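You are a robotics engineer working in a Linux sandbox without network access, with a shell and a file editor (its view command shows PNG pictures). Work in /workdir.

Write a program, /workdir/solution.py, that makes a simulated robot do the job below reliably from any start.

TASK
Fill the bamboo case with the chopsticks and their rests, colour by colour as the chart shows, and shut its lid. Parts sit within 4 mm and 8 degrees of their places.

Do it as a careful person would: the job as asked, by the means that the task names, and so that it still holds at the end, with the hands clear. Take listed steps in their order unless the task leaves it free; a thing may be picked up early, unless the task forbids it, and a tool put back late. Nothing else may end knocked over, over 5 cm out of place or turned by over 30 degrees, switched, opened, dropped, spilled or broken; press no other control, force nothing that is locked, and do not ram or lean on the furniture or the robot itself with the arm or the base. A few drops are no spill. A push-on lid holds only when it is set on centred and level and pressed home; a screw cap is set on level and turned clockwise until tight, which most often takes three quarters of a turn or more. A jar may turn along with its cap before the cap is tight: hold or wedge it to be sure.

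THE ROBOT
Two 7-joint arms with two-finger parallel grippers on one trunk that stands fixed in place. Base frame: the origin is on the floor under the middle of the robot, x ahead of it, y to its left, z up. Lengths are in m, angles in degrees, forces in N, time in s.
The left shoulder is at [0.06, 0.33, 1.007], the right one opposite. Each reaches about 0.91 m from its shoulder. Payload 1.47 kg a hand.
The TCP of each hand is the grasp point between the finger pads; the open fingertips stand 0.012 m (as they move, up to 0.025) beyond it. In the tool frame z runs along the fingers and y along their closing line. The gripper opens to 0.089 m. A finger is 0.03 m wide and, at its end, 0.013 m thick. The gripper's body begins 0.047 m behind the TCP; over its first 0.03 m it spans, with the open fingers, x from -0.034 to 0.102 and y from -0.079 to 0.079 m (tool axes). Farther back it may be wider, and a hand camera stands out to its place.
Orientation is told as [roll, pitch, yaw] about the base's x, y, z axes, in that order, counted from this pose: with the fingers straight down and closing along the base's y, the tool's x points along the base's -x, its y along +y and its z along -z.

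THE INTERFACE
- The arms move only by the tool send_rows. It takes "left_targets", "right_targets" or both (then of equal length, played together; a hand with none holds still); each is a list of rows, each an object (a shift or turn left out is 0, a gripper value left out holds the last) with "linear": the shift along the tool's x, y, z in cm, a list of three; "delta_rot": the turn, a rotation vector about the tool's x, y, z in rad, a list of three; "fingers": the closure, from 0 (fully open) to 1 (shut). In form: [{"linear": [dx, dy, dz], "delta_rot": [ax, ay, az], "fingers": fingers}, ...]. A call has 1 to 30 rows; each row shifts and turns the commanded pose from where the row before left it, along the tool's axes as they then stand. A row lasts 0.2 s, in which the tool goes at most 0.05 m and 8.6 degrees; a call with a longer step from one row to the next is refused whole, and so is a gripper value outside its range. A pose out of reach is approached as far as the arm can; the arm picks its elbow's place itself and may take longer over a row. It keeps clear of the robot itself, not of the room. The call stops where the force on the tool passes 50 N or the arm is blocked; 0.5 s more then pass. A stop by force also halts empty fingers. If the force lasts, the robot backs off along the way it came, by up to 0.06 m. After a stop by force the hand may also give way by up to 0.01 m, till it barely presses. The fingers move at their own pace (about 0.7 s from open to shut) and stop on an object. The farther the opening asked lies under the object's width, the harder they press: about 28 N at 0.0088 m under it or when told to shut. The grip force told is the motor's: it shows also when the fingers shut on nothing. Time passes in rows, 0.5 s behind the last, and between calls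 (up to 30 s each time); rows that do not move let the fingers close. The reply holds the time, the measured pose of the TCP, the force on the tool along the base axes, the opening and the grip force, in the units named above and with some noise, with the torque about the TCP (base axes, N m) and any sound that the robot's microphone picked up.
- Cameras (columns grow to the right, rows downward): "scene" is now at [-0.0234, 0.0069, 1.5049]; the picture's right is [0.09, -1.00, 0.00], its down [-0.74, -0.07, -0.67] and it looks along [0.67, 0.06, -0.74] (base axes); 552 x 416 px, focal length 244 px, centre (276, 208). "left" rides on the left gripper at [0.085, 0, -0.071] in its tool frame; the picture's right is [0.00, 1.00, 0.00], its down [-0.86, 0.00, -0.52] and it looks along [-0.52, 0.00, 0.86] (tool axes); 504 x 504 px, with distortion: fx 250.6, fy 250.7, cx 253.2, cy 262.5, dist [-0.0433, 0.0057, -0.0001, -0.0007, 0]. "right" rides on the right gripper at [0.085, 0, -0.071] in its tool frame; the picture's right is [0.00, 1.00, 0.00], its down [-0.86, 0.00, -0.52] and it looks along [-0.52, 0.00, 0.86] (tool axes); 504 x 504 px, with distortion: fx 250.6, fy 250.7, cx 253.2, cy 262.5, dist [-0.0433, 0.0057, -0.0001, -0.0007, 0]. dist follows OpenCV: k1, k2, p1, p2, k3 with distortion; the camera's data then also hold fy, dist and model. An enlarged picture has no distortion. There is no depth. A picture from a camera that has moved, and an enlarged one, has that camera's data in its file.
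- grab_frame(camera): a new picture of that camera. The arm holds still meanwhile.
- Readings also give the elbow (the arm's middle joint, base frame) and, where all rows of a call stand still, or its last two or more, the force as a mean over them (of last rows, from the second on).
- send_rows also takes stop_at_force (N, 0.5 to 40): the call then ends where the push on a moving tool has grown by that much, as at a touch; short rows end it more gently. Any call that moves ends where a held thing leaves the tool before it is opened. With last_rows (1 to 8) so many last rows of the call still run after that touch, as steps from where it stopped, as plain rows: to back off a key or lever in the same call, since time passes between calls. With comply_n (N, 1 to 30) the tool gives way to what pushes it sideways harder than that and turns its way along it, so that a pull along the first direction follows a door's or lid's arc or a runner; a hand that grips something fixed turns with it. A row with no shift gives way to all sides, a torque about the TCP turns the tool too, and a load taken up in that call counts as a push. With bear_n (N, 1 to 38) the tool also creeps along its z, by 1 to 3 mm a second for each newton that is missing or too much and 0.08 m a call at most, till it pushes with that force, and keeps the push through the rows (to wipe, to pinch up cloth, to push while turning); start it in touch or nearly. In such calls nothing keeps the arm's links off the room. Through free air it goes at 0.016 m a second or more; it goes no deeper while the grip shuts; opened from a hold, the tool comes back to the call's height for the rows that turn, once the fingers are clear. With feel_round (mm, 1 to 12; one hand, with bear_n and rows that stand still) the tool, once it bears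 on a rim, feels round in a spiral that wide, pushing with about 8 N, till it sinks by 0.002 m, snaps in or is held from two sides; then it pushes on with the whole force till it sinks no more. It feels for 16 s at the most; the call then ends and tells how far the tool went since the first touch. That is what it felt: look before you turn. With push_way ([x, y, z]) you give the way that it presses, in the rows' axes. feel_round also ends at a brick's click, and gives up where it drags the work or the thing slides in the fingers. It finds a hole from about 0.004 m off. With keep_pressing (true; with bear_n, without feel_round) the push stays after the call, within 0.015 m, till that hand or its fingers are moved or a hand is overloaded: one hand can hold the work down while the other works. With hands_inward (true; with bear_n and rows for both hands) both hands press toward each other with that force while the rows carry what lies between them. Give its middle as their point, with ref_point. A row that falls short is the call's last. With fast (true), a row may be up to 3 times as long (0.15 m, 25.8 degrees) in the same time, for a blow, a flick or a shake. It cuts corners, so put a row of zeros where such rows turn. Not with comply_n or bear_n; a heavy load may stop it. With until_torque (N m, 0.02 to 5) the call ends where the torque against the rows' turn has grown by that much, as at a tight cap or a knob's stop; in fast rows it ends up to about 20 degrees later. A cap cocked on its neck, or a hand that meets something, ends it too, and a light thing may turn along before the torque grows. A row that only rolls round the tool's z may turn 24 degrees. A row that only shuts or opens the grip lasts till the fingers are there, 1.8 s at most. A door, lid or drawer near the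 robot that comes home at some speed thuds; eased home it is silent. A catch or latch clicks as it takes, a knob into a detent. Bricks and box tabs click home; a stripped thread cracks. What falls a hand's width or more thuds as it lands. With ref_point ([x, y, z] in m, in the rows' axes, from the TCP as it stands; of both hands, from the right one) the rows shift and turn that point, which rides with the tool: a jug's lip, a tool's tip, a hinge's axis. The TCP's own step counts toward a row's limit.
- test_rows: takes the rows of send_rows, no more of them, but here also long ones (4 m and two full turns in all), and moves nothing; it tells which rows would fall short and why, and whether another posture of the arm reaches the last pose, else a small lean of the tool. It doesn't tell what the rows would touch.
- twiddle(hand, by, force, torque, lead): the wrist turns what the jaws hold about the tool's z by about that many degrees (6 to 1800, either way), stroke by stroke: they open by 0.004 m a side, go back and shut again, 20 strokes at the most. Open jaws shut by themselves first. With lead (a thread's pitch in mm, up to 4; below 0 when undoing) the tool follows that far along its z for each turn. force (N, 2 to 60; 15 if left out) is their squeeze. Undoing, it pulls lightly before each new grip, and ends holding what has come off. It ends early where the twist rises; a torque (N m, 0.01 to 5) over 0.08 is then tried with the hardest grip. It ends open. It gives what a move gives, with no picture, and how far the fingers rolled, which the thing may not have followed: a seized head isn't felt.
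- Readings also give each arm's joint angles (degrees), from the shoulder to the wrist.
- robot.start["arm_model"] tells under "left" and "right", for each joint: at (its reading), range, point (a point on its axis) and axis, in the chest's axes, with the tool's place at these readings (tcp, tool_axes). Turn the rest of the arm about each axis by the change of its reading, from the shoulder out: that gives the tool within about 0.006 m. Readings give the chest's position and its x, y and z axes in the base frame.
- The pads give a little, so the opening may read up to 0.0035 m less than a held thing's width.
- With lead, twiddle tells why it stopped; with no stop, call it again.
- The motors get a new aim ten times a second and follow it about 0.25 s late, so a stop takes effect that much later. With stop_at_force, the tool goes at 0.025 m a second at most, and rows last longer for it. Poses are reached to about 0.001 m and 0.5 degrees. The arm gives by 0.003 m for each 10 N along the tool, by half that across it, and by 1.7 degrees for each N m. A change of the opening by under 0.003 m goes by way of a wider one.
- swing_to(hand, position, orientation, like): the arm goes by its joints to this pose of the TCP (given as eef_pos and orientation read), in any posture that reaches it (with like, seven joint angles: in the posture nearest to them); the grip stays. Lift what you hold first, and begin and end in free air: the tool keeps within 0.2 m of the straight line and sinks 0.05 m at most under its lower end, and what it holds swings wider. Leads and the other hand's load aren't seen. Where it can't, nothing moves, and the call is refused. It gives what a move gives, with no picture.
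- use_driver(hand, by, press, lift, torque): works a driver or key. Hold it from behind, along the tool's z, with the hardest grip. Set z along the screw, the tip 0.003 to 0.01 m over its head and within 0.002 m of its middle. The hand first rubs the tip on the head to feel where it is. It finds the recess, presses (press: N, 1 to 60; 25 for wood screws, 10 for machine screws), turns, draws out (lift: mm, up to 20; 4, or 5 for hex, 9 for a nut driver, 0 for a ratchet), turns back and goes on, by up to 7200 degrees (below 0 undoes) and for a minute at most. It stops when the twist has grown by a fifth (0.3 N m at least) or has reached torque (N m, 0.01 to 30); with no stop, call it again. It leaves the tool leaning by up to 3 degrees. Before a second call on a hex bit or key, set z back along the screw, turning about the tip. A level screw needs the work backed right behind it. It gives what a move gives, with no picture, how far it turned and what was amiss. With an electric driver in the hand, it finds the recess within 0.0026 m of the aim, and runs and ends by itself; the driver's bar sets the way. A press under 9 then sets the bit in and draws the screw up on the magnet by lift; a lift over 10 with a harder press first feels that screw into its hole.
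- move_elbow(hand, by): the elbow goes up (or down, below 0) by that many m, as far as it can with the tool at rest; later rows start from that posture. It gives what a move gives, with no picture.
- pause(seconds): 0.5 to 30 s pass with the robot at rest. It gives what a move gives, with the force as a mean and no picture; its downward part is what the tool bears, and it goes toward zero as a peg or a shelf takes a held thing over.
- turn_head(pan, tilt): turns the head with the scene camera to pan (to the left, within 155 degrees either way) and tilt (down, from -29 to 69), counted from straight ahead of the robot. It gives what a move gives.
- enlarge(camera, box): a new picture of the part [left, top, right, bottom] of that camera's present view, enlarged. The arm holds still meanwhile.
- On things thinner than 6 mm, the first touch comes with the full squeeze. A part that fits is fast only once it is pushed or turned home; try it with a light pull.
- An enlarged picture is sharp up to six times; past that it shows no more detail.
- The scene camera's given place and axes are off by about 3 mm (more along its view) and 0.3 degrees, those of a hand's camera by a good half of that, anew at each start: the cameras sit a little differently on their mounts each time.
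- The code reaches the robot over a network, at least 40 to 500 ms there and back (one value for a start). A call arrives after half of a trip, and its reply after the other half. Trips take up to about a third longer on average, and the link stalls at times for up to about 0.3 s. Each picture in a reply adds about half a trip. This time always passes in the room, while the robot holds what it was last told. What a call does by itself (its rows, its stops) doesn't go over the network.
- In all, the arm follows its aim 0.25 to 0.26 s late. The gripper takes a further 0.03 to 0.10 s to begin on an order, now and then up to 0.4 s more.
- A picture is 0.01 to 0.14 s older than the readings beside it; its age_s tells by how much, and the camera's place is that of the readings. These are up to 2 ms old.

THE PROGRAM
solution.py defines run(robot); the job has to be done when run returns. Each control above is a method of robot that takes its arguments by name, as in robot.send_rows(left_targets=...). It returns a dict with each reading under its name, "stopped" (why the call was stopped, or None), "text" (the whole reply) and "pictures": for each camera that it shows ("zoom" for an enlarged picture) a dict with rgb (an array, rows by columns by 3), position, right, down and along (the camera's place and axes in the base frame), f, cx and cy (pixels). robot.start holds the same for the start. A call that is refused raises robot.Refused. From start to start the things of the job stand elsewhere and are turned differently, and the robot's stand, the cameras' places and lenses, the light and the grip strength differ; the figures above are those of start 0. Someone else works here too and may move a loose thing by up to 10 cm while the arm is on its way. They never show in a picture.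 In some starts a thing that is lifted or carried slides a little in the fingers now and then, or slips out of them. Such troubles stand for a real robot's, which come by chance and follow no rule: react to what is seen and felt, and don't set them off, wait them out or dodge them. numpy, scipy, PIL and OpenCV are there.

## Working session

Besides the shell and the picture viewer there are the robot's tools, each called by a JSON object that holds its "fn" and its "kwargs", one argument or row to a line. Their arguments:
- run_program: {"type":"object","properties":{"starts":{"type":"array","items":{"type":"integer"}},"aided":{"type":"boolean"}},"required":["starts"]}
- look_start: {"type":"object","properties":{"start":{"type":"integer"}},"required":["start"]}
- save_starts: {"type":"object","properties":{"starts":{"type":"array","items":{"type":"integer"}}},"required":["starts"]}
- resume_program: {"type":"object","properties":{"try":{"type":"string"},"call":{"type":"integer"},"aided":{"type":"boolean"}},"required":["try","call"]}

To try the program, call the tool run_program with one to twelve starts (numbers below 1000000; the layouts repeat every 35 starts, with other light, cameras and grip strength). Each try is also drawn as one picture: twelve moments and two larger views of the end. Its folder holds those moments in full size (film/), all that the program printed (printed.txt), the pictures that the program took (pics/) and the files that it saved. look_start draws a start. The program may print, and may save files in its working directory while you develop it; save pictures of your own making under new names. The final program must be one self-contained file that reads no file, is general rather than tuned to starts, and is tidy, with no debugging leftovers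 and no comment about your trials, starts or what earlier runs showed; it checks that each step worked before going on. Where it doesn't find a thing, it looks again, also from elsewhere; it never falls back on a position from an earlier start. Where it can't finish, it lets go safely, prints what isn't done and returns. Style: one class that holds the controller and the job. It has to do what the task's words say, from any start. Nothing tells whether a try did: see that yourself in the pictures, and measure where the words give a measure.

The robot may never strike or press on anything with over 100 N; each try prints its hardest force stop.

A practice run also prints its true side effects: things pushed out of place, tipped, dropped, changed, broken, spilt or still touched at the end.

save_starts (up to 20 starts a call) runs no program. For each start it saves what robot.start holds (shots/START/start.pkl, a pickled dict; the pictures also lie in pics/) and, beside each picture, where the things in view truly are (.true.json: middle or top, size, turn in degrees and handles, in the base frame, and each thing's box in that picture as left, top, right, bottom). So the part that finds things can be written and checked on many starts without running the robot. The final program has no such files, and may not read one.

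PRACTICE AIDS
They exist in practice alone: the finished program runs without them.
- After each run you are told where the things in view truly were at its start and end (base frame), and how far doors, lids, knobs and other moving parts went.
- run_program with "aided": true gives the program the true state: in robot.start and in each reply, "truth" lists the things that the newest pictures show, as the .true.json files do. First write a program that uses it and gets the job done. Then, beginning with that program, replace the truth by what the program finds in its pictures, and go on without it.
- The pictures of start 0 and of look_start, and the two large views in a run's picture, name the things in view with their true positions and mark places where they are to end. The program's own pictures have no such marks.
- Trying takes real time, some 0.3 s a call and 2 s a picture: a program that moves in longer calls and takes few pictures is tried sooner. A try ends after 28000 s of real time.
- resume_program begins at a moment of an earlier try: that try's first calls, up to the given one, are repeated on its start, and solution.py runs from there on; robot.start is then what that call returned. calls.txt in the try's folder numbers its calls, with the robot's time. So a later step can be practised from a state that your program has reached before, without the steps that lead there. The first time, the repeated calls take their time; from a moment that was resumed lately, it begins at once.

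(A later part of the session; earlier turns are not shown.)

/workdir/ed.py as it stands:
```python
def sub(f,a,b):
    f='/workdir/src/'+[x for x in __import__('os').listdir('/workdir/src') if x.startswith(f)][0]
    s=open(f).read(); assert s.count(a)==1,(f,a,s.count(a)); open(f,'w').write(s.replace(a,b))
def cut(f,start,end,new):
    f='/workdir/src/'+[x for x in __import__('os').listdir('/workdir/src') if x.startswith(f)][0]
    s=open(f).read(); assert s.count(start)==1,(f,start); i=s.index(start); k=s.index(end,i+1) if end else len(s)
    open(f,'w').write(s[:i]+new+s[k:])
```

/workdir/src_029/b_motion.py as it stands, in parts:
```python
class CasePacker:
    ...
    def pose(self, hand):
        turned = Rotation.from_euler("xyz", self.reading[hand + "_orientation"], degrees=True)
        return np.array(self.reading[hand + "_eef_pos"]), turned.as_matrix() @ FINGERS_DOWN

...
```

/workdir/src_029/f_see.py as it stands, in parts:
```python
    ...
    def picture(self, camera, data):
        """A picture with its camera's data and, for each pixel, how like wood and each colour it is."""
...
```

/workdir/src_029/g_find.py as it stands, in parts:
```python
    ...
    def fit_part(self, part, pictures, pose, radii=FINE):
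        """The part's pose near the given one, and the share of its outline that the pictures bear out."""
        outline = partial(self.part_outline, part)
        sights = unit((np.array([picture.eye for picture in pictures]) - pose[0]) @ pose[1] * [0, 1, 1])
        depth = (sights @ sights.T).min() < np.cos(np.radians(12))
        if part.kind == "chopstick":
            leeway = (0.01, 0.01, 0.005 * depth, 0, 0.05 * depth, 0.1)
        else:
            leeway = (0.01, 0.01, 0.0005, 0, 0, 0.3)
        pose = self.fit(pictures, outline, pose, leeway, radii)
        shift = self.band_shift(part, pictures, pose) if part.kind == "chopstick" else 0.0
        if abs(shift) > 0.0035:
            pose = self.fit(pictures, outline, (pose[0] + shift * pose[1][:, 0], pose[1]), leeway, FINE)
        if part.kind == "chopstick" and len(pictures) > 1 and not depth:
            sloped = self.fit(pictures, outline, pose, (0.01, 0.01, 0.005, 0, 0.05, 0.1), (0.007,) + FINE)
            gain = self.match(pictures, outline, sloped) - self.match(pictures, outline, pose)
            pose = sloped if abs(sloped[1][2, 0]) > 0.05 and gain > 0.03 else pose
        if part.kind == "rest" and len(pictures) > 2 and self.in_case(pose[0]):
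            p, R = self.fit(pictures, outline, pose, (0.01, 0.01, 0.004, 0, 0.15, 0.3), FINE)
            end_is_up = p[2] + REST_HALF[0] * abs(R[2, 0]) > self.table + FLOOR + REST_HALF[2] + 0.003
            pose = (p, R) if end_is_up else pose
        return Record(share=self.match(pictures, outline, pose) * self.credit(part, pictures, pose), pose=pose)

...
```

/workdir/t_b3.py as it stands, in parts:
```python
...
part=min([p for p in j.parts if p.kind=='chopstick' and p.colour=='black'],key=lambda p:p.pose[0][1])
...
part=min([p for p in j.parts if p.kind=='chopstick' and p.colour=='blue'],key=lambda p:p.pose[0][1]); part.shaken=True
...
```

```bash
cd /workdir && cat src/d_act.py src/e_lid.py; cat fin.py mk.sh; cat t_b3.py t_slope.py t_lev.py
```

```text
    # ------------------------------------------------------------------ taking and putting down

    def examine(self, hand, part, poses, opening=None):
        """Looks at the part from the poses and notes how it lies. Tells whether it is where it was thought to be."""
        p, R = part.pose
        pictures = [self.snap(hand) for pose in poses if pose is not None and self.travel(hand, pose, opening)][::-1]
        if not pictures:
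            return False
        if self.in_case(p) and not self.track_case(pictures[::-1]):
            self.regain_case()
            return False
        result = self.fit_part(part, pictures, part.pose, (0.007,) + FINE)
        if result.share < 0.75:
            result = max(result, self.best_stance(part, pictures, part.pose), key=lambda result: result.share)
        newest = self.match(pictures[:1], partial(self.part_outline, part), result.pose)
        log('    examine', part.colour, part.kind, '%.2f %.2f' % (result.share, newest), part.roll, np.round(1000 * (result.pose[0] - p) @ R, 1), np.round(np.degrees(rotvec(R.T @ result.pose[1])), 1), self.err(part, result.pose))
        if result.share > 0.55 and newest > 0.3:
            part.pose = result.pose
            part.shaken &= part.kind == "rest" or result.share < 0.75
        elif not any(self.spot_part(part, some, p, 0.15, 0.65) for some in (pictures, pictures[:1])):
            part.mirages.append((p, R))
            return False
        return np.linalg.norm(part.pose[0] - p) < 0.006 and abs(part.pose[1][:, 0] @ R[:, 0]) > 0.99

    def aside(self, hand, part, hover, opening):
        """A pose beside the hover from which the part is well seen at another angle."""
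        (p, R), balls = hover, self.obstacles()
        back = -0.04 if part.kind == "chopstick" and part.pose[1][:, 0] @ R[:, 0] < 0 else 0.0
        sides = sorted((-1, 1), key=lambda side: -side * R[2, 1])
        shifts = [(x, side * y, z) for y, z in ((0.06, -0.025), (0.04, -0.04), (0.06, 0.0))
                  for x in (back, 0.0) for side in sides]
        for x, y, z in shifts + [(-0.05, 0, -0.03), (0.04, 0, -0.04), (0, 0, -0.06)]:
            pose = p + R @ [x, y, z], R
            if self.clearance(hand, pose, opening, balls) > 0.008:
                return pose
        return None

    def holds(self, hand):
        return self.opening(hand) > 0.002

    def take(self, plan):
        """Looks closely at the part, grips it and lifts it. Tells whether the hand holds it."""
        part, hand, grip, opening = plan.part, plan.hand, plan.grip, plan.pick.opening
        hover = self.backed(self.hand_pose(part.pose, grip, plan.pick.roll), 0.05)
        part.failures[hand, grip.name] += 1
        facing = part.pose[1][:, 0]
        if is_askew(part):
            self.travel(hand, hover, opening)
        elif not self.examine(hand, part, [self.aside(hand, part, hover, opening), hover], opening):
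            return False
        if part.pose[1][:, 0] @ facing < 0 or np.linalg.norm(self.aim[hand][0] - hover[0]) > 0.01:
            return False
        pose = self.hand_pose(part.pose, grip, plan.pick.roll)
        pose = self.backed(pose, 0.0, max(0.0, 0.0003 - self.headroom(pose, grip.width)))
        short = self.creep(hand, pose, -pose[1][:, 2], touch=5)
        width = self.set_fingers(hand, 0.0) if short < (0.007 if part.kind == "chopstick" else 0.004) else 0.0
        log('    gripped %.4f of %.4f' % (width, grip.width), self.reading[hand + '_contact_force'])
        if abs(width - grip.width) < 0.0035 + 0.1 * grip.width and self.holds(hand):
            p, R = self.pose(hand)
            S = R.T @ part.pose[1] @ turn("x", plan.pick.roll)
            if grip.name != "ends":
                S = cv2.Rodrigues(np.cross(S[:, 0], unit(S[:, 0] * [1, 0, 1])))[0] @ S
            part.in_hand = R.T @ (part.pose[0] - p) * [1, 0, 1], S
            plan.origin, self.held[hand], part.shaken = self.aim[hand], part, True
            lifted = self.backed(self.aim[hand], 0.0, 0.012)
            self.move(hand, [lifted, self.backed(lifted, 0.02), self.backed(lifted, 0.04)], step=0.007)
            log('    lifted', self.opening(hand), self.reading[hand + '_contact_force'])
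            if self.holds(hand):
                self.note_vacancy(part)
                return True
        self.let_go(hand, opening)
        return False

    def note_vacancy(self, part):
        if not self.in_case(part.pose[0]):
            if part.kind == "rest":
                self.vacated.append(part.pose[0])
            elif self.is_racked(part):
                self.racked.append(part.pose)

    def is_racked(self, part):
        p, R = part.pose
        return part.kind == "chopstick" and abs(p[2] - self.table - STICK_Z) < 0.004 and abs(R[2, 0]) < 0.02

    def let_go(self, hand, opening):
        self.held[hand] = None
        self.set_fingers(hand, opening)
        self.move(hand, [self.backed(self.aim[hand], 0.05)], step=0.012)

    def carried(self, hand):
        """The pose of the part in this hand."""
        (p, R), (q, S) = self.pose(hand), self.held[hand].in_hand
        return p + R @ q, R @ S

    def lower_stick(self, hand, goal, height):
        """Dips the butt under the rim and draws it to the end wall, so that the point clears the divider."""
        (p, R), along = goal, self.case[1][:, 0]
        dipped = p + (self.table + STICK_DIP - height) * UP
        self.creep(hand, (dipped - 0.0015 * along, R), UP, touch=8, stages=(0.01,))
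        self.move(hand, [(dipped + 0.0017 * along, R), (p + 0.0008 * along, R)], step=0.002, touch=8)
        log('    lowered', np.round(1000 * (self.pose(hand)[0] - p) @ self.case[1], 1), self.reading[hand + '_contact_force'], bool(self.reading['stopped']))

    def lower_rest(self, hand, goal):
        """Feels round for the pocket. A rest that has slid in the fingers is in it where it goes clearly deepest."""
        def feel(offset):
            if shorts:
                self.glide(hand, 0.006 * UP)
            return self.creep(hand, (goal[0] + self.case[1] @ offset, goal[1]), UP, touch=3, stages=(0.012,))

        shorts = []
        for offset in POCKET_TRIES:
            shorts.append(feel(offset))
            if shorts[-1] < 0.002 or not self.holds(hand):
                return
            if np.ptp(shorts) > 0.003:
                break
        best = np.flatnonzero(np.array(shorts) < min(shorts) + 0.001)[0]
        if best < len(shorts) - 1:
            feel(POCKET_TRIES[best])

    def put(self, plan):
        """Carries the part to its seat and lets it go there. Tells whether it came so far."""
        part, hand, drop = plan.part, plan.hand, plan.drop
        in_case, origin, toppled = self.in_case(drop.pose[0]), part.pose, bool(part.roll) or is_askew(part)
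        anchor = self.to_case(drop.pose[0]), self.case[1].T @ drop.pose[1]

        def goal(rise=0.0):
            p, R = (self.from_case(anchor[0]), self.case[1] @ anchor[1]) if in_case else drop.pose
            R = R @ turn("x", drop.roll) @ part.in_hand[1].T
            return p - R @ part.in_hand[0] + rise * UP, R

        case_stands = True
        for _ in range(4):
            if not self.travel(hand, goal(0.03)) or not self.holds(hand):
                break
            part.pose = self.carried(hand)
            if not in_case:
                self.creep(hand, goal(), UP, touch=3, stages=(0.012,))
                break
            case_stands = self.track_case([self.snap(hand)]) or self.track_case([self.snap(hand)], FINE, 0.003)
            if not case_stands:
                break
            if np.linalg.norm(goal(0.03)[0] - self.aim[hand][0]) < 0.008:
                self.move(hand, [goal(0.022)], step=0.01)
                if part.kind == "chopstick":
                    self.lower_stick(hand, goal(), drop.pose[0][2])
                else:
                    self.lower_rest(hand, goal())
                break
        arrived = np.linalg.norm(self.pose(hand)[0] - goal()[0]) < 0.015
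        if arrived:
            p, R = self.carried(hand)
            part.pose = np.r_[p[:2], (plan.seat or origin)[0][2]], level_axes(R[:, 0])
            part.shaken = toppled or not self.holds(hand)
            self.let_go(hand, plan.grip.width + 0.0035)
        elif self.holds(hand):
            part.pose = origin
            self.put_back(plan)
        else:
            log('    SLIPPED')
            part.pose = self.held[hand] = None
            self.set_fingers(hand, plan.pick.opening)
        if not case_stands:
            self.regain_case()
        return arrived

    def put_back(self, plan):
        """Sets a part that can't be delivered down where it was taken."""
        hand, pose = plan.hand, plan.origin
        log('    PUT BACK')
        if self.travel(hand, self.backed(pose, 0.04, 0.012)):
            self.move(hand, [self.backed(pose, 0.0, 0.012), self.backed(pose, 0.0, 0.001)], step=0.01, touch=3)
            self.let_go(hand, plan.pick.opening)
        else:
            self.set_down(hand)

    def set_down(self, hand):
        """Lowers what the hand holds till it touches, and lets it go."""
        part = self.held[hand]
        if self.holds(hand):
            self.glide(hand, (self.table - self.carried(hand)[0][2]) * UP, touch=3)
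        part.pose = None
        self.let_go(hand, self.opening(hand) + 0.006)

    def slide_case(self, shift):
        """Takes the case by its front wall and draws it over the table."""
        balls = self.obstacles()
        on_wall = abs(self.to_case(balls[:, :3])[:, 1] + HALF_V - WALL / 2) < 0.004
        balls = balls[~(on_wall & (balls[:, 2] < self.table + RIM))]
        for u, pitch, side, hand in product((0.0, 0.03, 0.06), (0, -20, 20), (0, 180), HANDS):
            R = self.case[1] @ turn("y", pitch) @ turn("z", side) @ FINGERS_DOWN
            pose = self.from_case([u, WALL / 2 - HALF_V, RIM - 0.007]) - fingertip(WALL) * R[:, 2], R
            arms = [self.posture(hand, station) for station in (pose, (pose[0] + shift, R))]
            easy = None not in arms and max(arm.strain for arm in arms) < 0.5
            if easy and self.clearance(hand, pose, 0.014, balls) > 0.001:
                if not self.travel(hand, self.backed(pose, 0.05), opening=0.014):
                    continue
                if self.creep(hand, pose, -R[:, 2], touch=5) < 0.003 and self.set_fingers(hand, 0.0) > 0.002:
                    start = self.pose(hand)[0]
                    self.glide(hand, shift, step=0.004, touch=25)
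                    log('    slid', np.round(1000 * (self.pose(hand)[0] - start), 1), self.reading[hand + '_contact_force'])
                    self.place_case((self.case[0] + (self.pose(hand)[0] - start) * [1, 1, 0], self.case[1]))
                self.let_go(hand, 0.014)
                self.regain_case()
                return
    # ------------------------------------------------------------------ the lid

    def straddle(self, way, degrees, slant, skew, reach):
        """The hand's pose and opening with a side edge of the lid loosely between its fingers."""
        origin = self.from_case(self.lid_point(way.side * HALF_U, way.radius, LID_THICK / 2, degrees))
        inward, radial, normal = (self.case[1] @ v for v in (
            [-way.side, 0, 0], turn("x", -degrees) @ [0, -1, 0], turn("x", -degrees) @ UP))
        c, s = np.cos(np.radians(slant)), np.sin(np.radians(slant))
        # The opening changes by whole notches: a small change goes by way of a wider opening, and the lid would fall.
        opening = NOTCH * np.ceil((LID_THICK + 0.0075 + reach * abs(s) / c) / c / NOTCH)
        y, ahead = s * inward + c * normal, c * inward - s * normal
        z = np.cos(np.radians(skew)) * ahead - np.sin(np.radians(skew)) * radial
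        x = np.cross(y, z)
        corner = origin + (reach + opening / 2 * abs(s)) * inward - reach * s / c / 2 * normal
        p = corner - fingertip(opening) * z - 0.0155 * np.tanh(20 * x @ ahead) * x
        return (p, np.stack([way.facing * x, way.facing * y, z], 1)), opening

    def lid_stations(self, way):
        """Lid angle, hand pose and opening, from the open lid to just short of shut."""
        stations = []
        last = np.degrees((0.003 + LID_REACH / np.cos(np.radians(WEDGE)) / np.sin(np.radians(WEDGE))) / way.radius)
        for degrees in np.linspace(self.lid_angle, last, 30):
            t = np.clip((LID_OPEN - degrees) / 95, 0, 1)
            slant, skew = way.slant + t * (WEDGE - way.slant), way.skew + t * (way.last_skew - way.skew)
            stations.append((degrees, *self.straddle(way, degrees, slant, skew, LID_REACH)))
        return stations

    def lid_ways(self):
        balls = self.obstacles(lid=False)
        ways = []
        for hand, side, facing, radius, slant, skew, last_skew in product(
                HANDS, (-1, 1), (-1, 1), (0.18, 0.14), (0, -25, -40, -55), (0, 25, 50), (0, -30, 30)):
            way = Record(hand=hand, side=side, facing=facing, radius=radius,
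                         slant=slant, skew=skew, last_skew=last_skew)
            first = self.straddle(way, self.lid_angle, slant, skew, LID_REACH)[0]
            if self.posture(hand, first) is None:
                continue
            stations = self.lid_stations(way)[::-3]
            arms = [self.posture(hand, pose) for _, pose, _ in stations]
            arms.append(self.posture(hand, self.backed(first, 0.04)))
            if None not in arms:
                way.cost = (max(arm.strain for arm in arms) + (slant / 50) ** 2 + (skew / 60) ** 2
                            + (last_skew / 40) ** 2 + (0.18 - radius) / 0.06)
                ways.append(way)
        for way in sorted(ways, key=lambda way: way.cost):
            stations = self.lid_stations(way)
            if all(self.clearance(way.hand, pose, opening, balls) > 0.001 for _, pose, opening in stations):
                _, poses, openings = zip(*stations)
                approach = self.route(way.hand, self.aim[way.hand], self.backed(poses[0], 0.045), openings[0])
                if approach and self.in_reach(way.hand, approach + [*poses, self.backed(poses[-1], 0.06)]):
                    yield way, stations

    def lower_lid(self, way, stations):
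        """Leads the lid down between the fingers, then draws the lower finger from under it."""
        hand, (_, first, opening) = way.hand, stations[0]
        log('lid', way)
        if not self.travel(hand, self.backed(first, 0.045), opening):
            return
        free = self.move(hand, [first], step=0.01, touch=4)
        log('  in', self.reading['stopped'], self.reading[hand + '_contact_force'])
        for notch, stretch in groupby(stations[1:], key=lambda station: station[2]):
            poses = [pose for _, pose, _ in stretch]
            free = free and self.move(hand, poses, step=0.01, opening=None if notch == opening else notch, touch=10)
            opening = notch
            log('  arc', len(poses), np.round(1000 * (self.pose(hand)[0] - poses[-1][0]), 1), self.reading['stopped'], self.reading[hand + '_contact_force'], self.opening(hand))
        if free:
            out = self.case[1] @ [way.side * np.sin(np.radians(WEDGE)), 0, -np.cos(np.radians(WEDGE))]
            end = self.aim[hand][0] + 0.014 * out
            for _ in range(4):
                done = self.glide(hand, (end - self.aim[hand][0]) @ out * out, step=0.0005, touch=3)
                log('  out', done, self.reading[hand + '_contact_force'])
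                if done:
                    break
                self.move(hand, [self.backed(self.aim[hand], 0.001)])
        self.move(hand, [self.backed(self.aim[hand], 0.06)], step=0.01)
        self.lid_angle = 0.0 if free else self.lid_angle

    def sees_lid_shut(self):
        """Whether the scene camera shows the lid lying on the rim. The case may have given way a little."""
        for hand in HANDS:
            self.park(hand)
        scene = [self.overview()]
        pose = self.fit(scene, self.lid_outline, self.lid_pose(0.0), (0.01, 0.01, 0, 0.05, 0, 0.05), COARSE[1:] + FINE)
        log('  shut?', '%.2f' % self.match(scene, self.lid_outline, pose), np.round(1000 * self.to_case(pose[0]), 1), np.round(np.degrees(rotvec(self.case[1].T @ pose[1])), 1))
        slope = angle_between(pose[1], level_axes(pose[1][:, 0]))
        return self.match(scene, self.lid_outline, pose) > 0.65 and slope < LID_SHUT

    def shut_lid(self):
        for attempt in range(4):
            for hand in HANDS:
                self.park(hand)
            choice = next(islice(self.lid_ways(), attempt, None), None) if self.lid_angle > 20 else None
            if choice is None:
                break
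            self.lower_lid(*choice)
            if self.sees_lid_shut():
                return
            self.lid_angle = LID_OPEN
            self.regain_case()
        if self.lid_angle > LID_SHUT:
            raise RuntimeError("the lid won't shut")

# builds the final solution.py from src without the debug calls
import glob,re,ast
src=''.join(open(f).read() for f in sorted(glob.glob('/workdir/src/*.py')))
out=[]
for l in src.split('\n'):
    s=l.strip()
    if s.startswith('log(') or re.match(r'if .*: log\(',s) or re.match(r'\w+ = \w+; log\(',s): continue
    out.append(l)
s='\n'.join(out).rstrip('\n')+'\n\n\ndef run(robot):\n    CasePacker(robot).do_job()\n'
assert not re.search(r'(?<![.\w])log\(',s) and 'self.err' not in s and 'sound(' not in s
ast.parse(s)
open('/workdir/solution.py','w').write(s)
print(len(s.split('\n')),'lines; longest',max(map(len,s.split('\n'))))
cd /workdir; cat src/*.py ${1:-dev_d.py} > solution.py; python -c "import solution" ; rm -f log.txt dump.pkl
from t_b2 import *
j=make(2014); j.far_edge=0.85
part=min([p for p in j.parts if p.kind=='chopstick' and p.colour=='black'],key=lambda p:p.pose[0][1])
np.set_printoptions(precision=4)
ims=[]
for a,b in (1155,1158),(1171,1174),(1186,1190),(1298,1301),(1315,1318),(1332,1335):
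    P=[load(j,'027_start2014',n) for n in (b,a)]
    r=j.fit_part(part,P,part.pose,(0.007,)+FINE); s=j.spot_part(part,P,part.pose[0],0.1,0.5)
    p,R=P[0].hand[0]; tips=p+(0.05+fingertip(0.006))*R[:,2]
    print(a,'fit %.2f'%r.share,r.pose[0],r.pose[1][2,0].round(3),'spot %.2f'%s,part.pose[0],part.pose[1][2,0].round(3),'tips in stick axes',np.round(1000*(tips-part.pose[0])@part.pose[1],1),'tool z',R[:,2].round(2))
    ims+=[overlay(j,x,partial(j.part_outline,part),part.pose,400) for x in P]
cv2.imwrite('m.png',np.vstack([np.hstack(ims[:4]),np.hstack(ims[8:12])]))
part=min([p for p in j.parts if p.kind=='chopstick' and p.colour=='blue'],key=lambda p:p.pose[0][1]); part.shaken=True
j.parts=[part]
for ns in (543,540),(554,551),(578,575),(602,599),(526,529,532),(1099,1096),(1082,1086,1089):
    P=[load(j,'027_start2014',n) for n in ns]
    s=j.spot_part(part,P,np.array([0.6,0.02,0.76]),0.1,0.3)
    p,R=P[0].hand[0]; tips=p+(0.05+fingertip(0.006))*R[:,2]
    if s: print(ns,'spot %.2f'%s,part.pose[0],part.pose[1][2,0].round(3),'tips in stick axes',np.round(1000*(tips-part.pose[0])@part.pose[1],1),'tool z',R[:,2].round(2))
from replay import *
def cases():
    for f in sorted(glob.glob('runs/02[3456]_start*/log.txt')):
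        run=f.split('/')[1]
        if not glob.glob(f'runs/{run}/pics'): continue
        L=[l.rstrip() for l in open(f)]; ns=[]
        for l in L:
            m=re.match(r'      #(\d+)',l)
            if m: ns.append(int(m.group(1)))
            w=l.split()
            if w and ((w[0]=='examine' and w[2]=='chopstick') or w[0]=='ROLL') and 'TRUE' in l:
                z=eval(l[l.rindex('['):])
                use=ns[-2:][::-1] if w[0]=='examine' else ns[-3:]
                yield run,w[0],w[1],use,z
def evaluate(which,limit=999):
    out=[];seen=set()
    for run,how,colour,ns,z in cases():
        sloped=z[1]-z[0]>0.014
        if sloped!=(which=='sloped'): continue
        D=frames(run)
        T=[t for t in D[ns[0]]['things'] if t['name']==colour+' chopstick' and t['foot_top_z']==z]
        if not T or not all(D[n]['file'] for n in ns): continue
        j=state(run,ns[0]); P=[shot(j,run,n) for n in ns]
        mine=[p for p in j.parts if (p.kind,p.colour)==('chopstick',colour) and p.pose]
        if not mine: continue
        t=min(T,key=lambda t:np.linalg.norm(np.array(t['centre'])-P[0].eye)); c=np.array(t['centre'])
        part=min(mine,key=lambda p:np.linalg.norm(p.pose[0]-c)); p,R=part.pose
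        if np.linalg.norm(p-c)>0.03: continue
        part.shaken=SHAKEN
        # a level guess that looks right in the first picture
        eye=j.station(P[0])[0]; at=lambda q:eye+(q-eye)*(0.758-eye[2])/(q[2]-eye[2])
        a,b=at(c+0.0825*R[:,0]),at(c-0.1*R[:,0]); x=unit(a-b); guess=a-0.0825*x,level_axes(x)
        t0=time.time(); r=j.best_stance(part,P,guess); dt=time.time()-t0
        q,S=r.pose; e=1000*(c-q)@S; ext=1000*(2*STICK_HALF*abs(S[2,0])+0.007-(z[1]-z[0]))
        sights=unit((np.array([x.eye for x in P])-q)@S*[0,1,1]); par=np.degrees(np.arccos((sights@sights.T).min().clip(-1,1)))
        bad=abs(e[0])>4 or abs(e[1])>2 or abs(e[2])>3.5 or abs(ext)>9
        out.append(bad)
        if which=='sloped' or bad: print(run[-4:],how[:4],colour,ns,z,'%.2f'%r.share,np.round(e,1),'ext %.0f'%ext,'par %.0f'%par,'%.1fs'%dt,'BAD'*bool(bad))
        if len(out)>=limit: break
    print(which,sum(out),'bad of',len(out))
if __name__=='__main__':
    SHAKEN=sys.argv[2]=='1'
    evaluate(sys.argv[1],int(sys.argv[3]) if len(sys.argv)>3 else 999)
import sys
SRC=sys.argv[1]
import offline,glob
if SRC!='src':
    exec(''.join(open(f).read() for f in sorted(glob.glob(f'/workdir/{SRC}/*.py'))),offline.__dict__); offline.CasePacker.err=lambda *a:''
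from t_slope import *
n=bad=low=0
for run,how,colour,ns,z in cases():
    if z[1]-z[0]>0.012 or how!='examine' or not 0.752<z[0]<0.756: continue
    if len(sys.argv)>2 and colour!=sys.argv[2]: continue
    D=frames(run)
    if not all(D[k]['file'] for k in ns): continue
    j=state(run,ns[0]); P=[shot(j,run,k) for k in ns]
    mine=[p for p in j.parts if (p.kind,p.colour)==('chopstick',colour) and p.pose]
    if not mine: continue
    hp,hR=P[0].hand[0] 
    part=min(mine,key=lambda p:min(np.linalg.norm(np.cross(x.hand[0][0]+0.075*x.hand[0][1][:,2]-p.pose[0],p.pose[1][:,0])) for x in P))
    t=true_pose(run,ns[0],'chopstick',colour,part.pose[0])
    if not t or np.linalg.norm(np.array(t['centre'])-part.pose[0])>0.006 or t['foot_top_z']!=z: continue
    r=j.fit_part(part,P,part.pose,(0.007,)+FINE); first=r.share
    if r.share<0.75: low+=1; r=max(r,j.best_stance(part,P,part.pose),key=lambda r:r.share)
    q,S=r.pose; e=1000*(np.array(t['centre'])-q)@S; n+=1
    if abs(e[0])>4 or abs(e[1])>2 or abs(e[2])+112*abs(S[2,0])>5.5: bad+=1; print(run,colour,ns,'%.2f %.2f'%(first,r.share),np.round(e,1),'%.3f'%S[2,0])
print(SRC,n,'cases',low,'low',bad,'bad')
```

```bash
cd /workdir && cp -r src src_030 && python - <<'E'
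from ed import *
sub('g','''        if part.kind == "chopstick" and len(pictures) > 1 and not depth:
''','''        close = len(pictures) > 1 and all(np.linalg.norm(picture.eye - pose[0]) < 0.25 for picture in pictures)
        if part.kind == "chopstick" and close and not depth:
''')
E
(python t_b3.py > o1.txt 2>&1 &) ; (python t_slope.py sloped 0 > o2.txt 2>&1 &); timeout 500 python t_lev.py src 2>&1 | tail; sleep 5; cat o1.txt; tail -25 o2.txt
```

```text
023_start1115 black [117, 116] 0.67 0.77 [ 5.7  0.4 -5. ] 0.051
src 417 cases 3 low 1 bad
1155 fit 0.84 [0.5836 0.03   0.7533] 0.095 spot 0.84 [0.5836 0.03   0.7533] 0.095 tips in stick axes [ 3.4 -2.9 -6.4] tool z [-0.16  0.32 -0.93]
1171 fit 0.91 [0.5834 0.0309 0.7537] 0.091 spot 0.57 [0.5814 0.029  0.758 ] -0.0 tips in stick axes [  0.   -4.3 -10.2] tool z [-0.14  0.32 -0.94]
1186 fit 0.87 [0.5837 0.0308 0.7542] 0.086 spot 0.67 [0.5812 0.0289 0.758 ] -0.0 tips in stick axes [  0.3  -3.2 -10.8] tool z [-0.14  0.33 -0.93]
1298 fit 0.86 [0.5838 0.0338 0.7536] 0.094 spot 0.69 [0.5816 0.0315 0.758 ] -0.0 tips in stick axes [ 0.6 -2.3 -8.8] tool z [-0.16  0.32 -0.93]
1315 fit 0.92 [0.5802 0.0338 0.7542] 0.085 spot 0.92 [0.5802 0.0338 0.7542] 0.085 tips in stick axes [-2.9 -1.7 -3.1] tool z [-0.01  0.46 -0.89]
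1332 fit 0.95 [0.5803 0.0337 0.7542] 0.085 spot 0.95 [0.5807 0.0341 0.7536] 0.08 tips in stick axes [23.5 -0.5 -2.8] tool z [-0.01  0.46 -0.89]
(543, 540) spot 0.93 [0.6279 0.054  0.7543] 0.098 tips in stick axes [-0.8  5.9 10.2] tool z [ 0.1   0.47 -0.88]
(554, 551) spot 1.00 [0.6307 0.0527 0.7564] 0.118 tips in stick axes [-6.3 -1.4  0.2] tool z [ 0.1   0.47 -0.88]
(578, 575) spot 0.97 [0.6301 0.0529 0.756 ] 0.114 tips in stick axes [24.5  1.4 10. ] tool z [ 0.1   0.47 -0.88]
(602, 599) spot 0.92 [0.6283 0.0538 0.7545] 0.087 tips in stick axes [24.2  4.   9.6] tool z [ 0.1   0.47 -0.88]
(526, 529, 532) spot 0.96 [0.6327 0.051  0.7629] 0.077 tips in stick axes [62.  17.3 -9.1] tool z [-0.15  0.63 -0.76]
(1099, 1096) spot 1.00 [0.6299 0.0548 0.757 ] 0.117 tips in stick axes [-20.3   0.6  -0.2] tool z [ 0.1   0.47 -0.88]
(1082, 1086, 1089) spot 0.86 [0.6288 0.056  0.7569] 0.107 tips in stick axes [58.4 27.3  4.7] tool z [-0.13  0.63 -0.76]
1118 exam blue [152, 151] [0.751, 0.775] 0.97 [ 2.6 -0.7 -1.6] ext -2 par 20 0.4s 
1118 exam blue [154, 153] [0.751, 0.775] 1.00 [ 0.5 -0.5 -0.1] ext -2 par 20 0.2s 
1118 exam blue [157, 156] [0.751, 0.774] 0.98 [ 1.1 -0.7 -0.7] ext -3 par 20 0.2s 
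1118 exam blue [159, 158] [0.751, 0.774] 0.83 [ 1.7 -0.6 -1.2] ext -2 par 20 1.0s 
1118 exam blue [162, 161] [0.75, 0.775] 0.98 [ 0.5 -0.4  0.6] ext -4 par 21 0.1s 
1118 exam blue [164, 163] [0.75, 0.775] 0.92 [ 0.7 -0.4 -0.1] ext -4 par 19 0.1s 
1118 exam blue [167, 166] [0.75, 0.775] 0.92 [ 0.9 -0.1  0.3] ext -6 par 20 0.2s 
1118 exam blue [169, 168] [0.75, 0.775] 1.00 [ 0.9 -0.   0.3] ext -3 par 20 0.2s 
1118 exam blue [172, 171] [0.752, 0.77] 1.00 [ 1.1 -0.4  0.2] ext -3 par 21 0.4s 
1118 exam blue [232, 231] [0.752, 0.771] 0.85 [ 1.  -0.3 -0.2] ext 0 par 19 0.2s 
1120 ROLL yellow [66, 67, 68] [0.744, 0.782] 0.98 [-0.1  1.2 -0. ] ext -2 par 64 0.9s 
1120 exam yellow [70, 69] [0.744, 0.782] 1.00 [-0.2  1.  -0.9] ext -2 par 25 0.6s 
1121 ROLL green [55, 56, 57] [0.756, 0.776] 0.91 [-0.1  1.3 -0.3] ext -2 par 70 0.3s 
1121 exam green [59, 58] [0.756, 0.776] 0.96 [ 0.6  1.1 -0.4] ext -1 par 21 0.3s 
1122 ROLL yellow [38, 39, 40] [0.74, 0.774] 0.94 [-0.3  0.2 -0.1] ext -0 par 89 0.4s 
1122 exam yellow [42, 41] [0.74, 0.774] 0.98 [-0.8  0.2  1. ] ext -2 par 20 0.3s 
1122 ROLL yellow [50, 51, 52] [0.752, 0.77] 0.99 [-0.1  0.9  0. ] ext -3 par 76 0.2s 
1122 exam yellow [54, 53] [0.752, 0.77] 1.00 [ 0.6  1.1 -0.8] ext -3 par 20 0.1s 
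1123 ROLL red [18, 19, 20] [0.761, 0.776] 0.98 [-0.7 -0.7  0.1] ext -2 par 47 0.7s 
1123 exam red [22, 21] [0.761, 0.776] 0.98 [-1.   0.5 -1.6] ext -1 par 24 0.2s 
1126 exam blue [96, 95] [0.752, 0.773] 1.00 [0.6 0.3 1.3] ext -2 par 19 0.2s 
1126 exam blue [98, 97] [0.752, 0.773] 1.00 [0.5 0.5 0.6] ext -2 par 19 0.2s 
1128 ROLL black [107, 108, 109] [0.745, 0.788] 0.88 [ 0.6 -0.8 -0.2] ext 0 par 84 0.2s 
1128 exam black [111, 110] [0.745, 0.788] 0.81 [ 0.3 -0.2 -0.7] ext -1 par 20 0.8s 
sloped 0 bad of 62
```

```bash
cd /workdir && python fin.py && python -m pyflakes solution.py 2>&1 | head; md5sum solution.py; cp solution.py sol_031.py; grep -n "#" solution.py | grep -v "# ----" | head -30
```

```text
1911 lines; longest 120
python3.13: No module named pyflakes
47a5606dbb12a888b4c05a3275a56a45  solution.py
20:# The arm and its gripper.
27:HAND_BOXES = MM * np.array([        # x, y, z ranges in tool axes: housing, plug, camera, flange
31:# The case, in its own axes: u from the pockets to the coloured ends, v toward the hinge, z up.
51:# The parts. A chopstick's x runs toward its coloured end, a rest's z toward its saddle.
56:# The ways of working.
61:# Patterns as seen from above: a colour, a stroke (x, y to x, y in mm) that has it, and strokes beside it that don't.
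959:        # The opening changes by whole notches: a small change goes by way of a wider opening, and the lid would fall.
1055:        wood = np.where(rgb[..., 0] > 240, np.maximum(r - b, 1.5 * (g - b)), r - b)      # in a glare the red is cut off
1136:    # An outline is a list of (points, tangents, outward directions, colour inside, half width) in the
1137:    # thing's axes, as seen from an eye that is given in those axes. An edge has no width, a thin shaft has.
1667:        # Of a pair, the stick with less room beside it goes in first.
1900:            except Exception as error:      # whatever it is, the hands still have to let go and draw back
```

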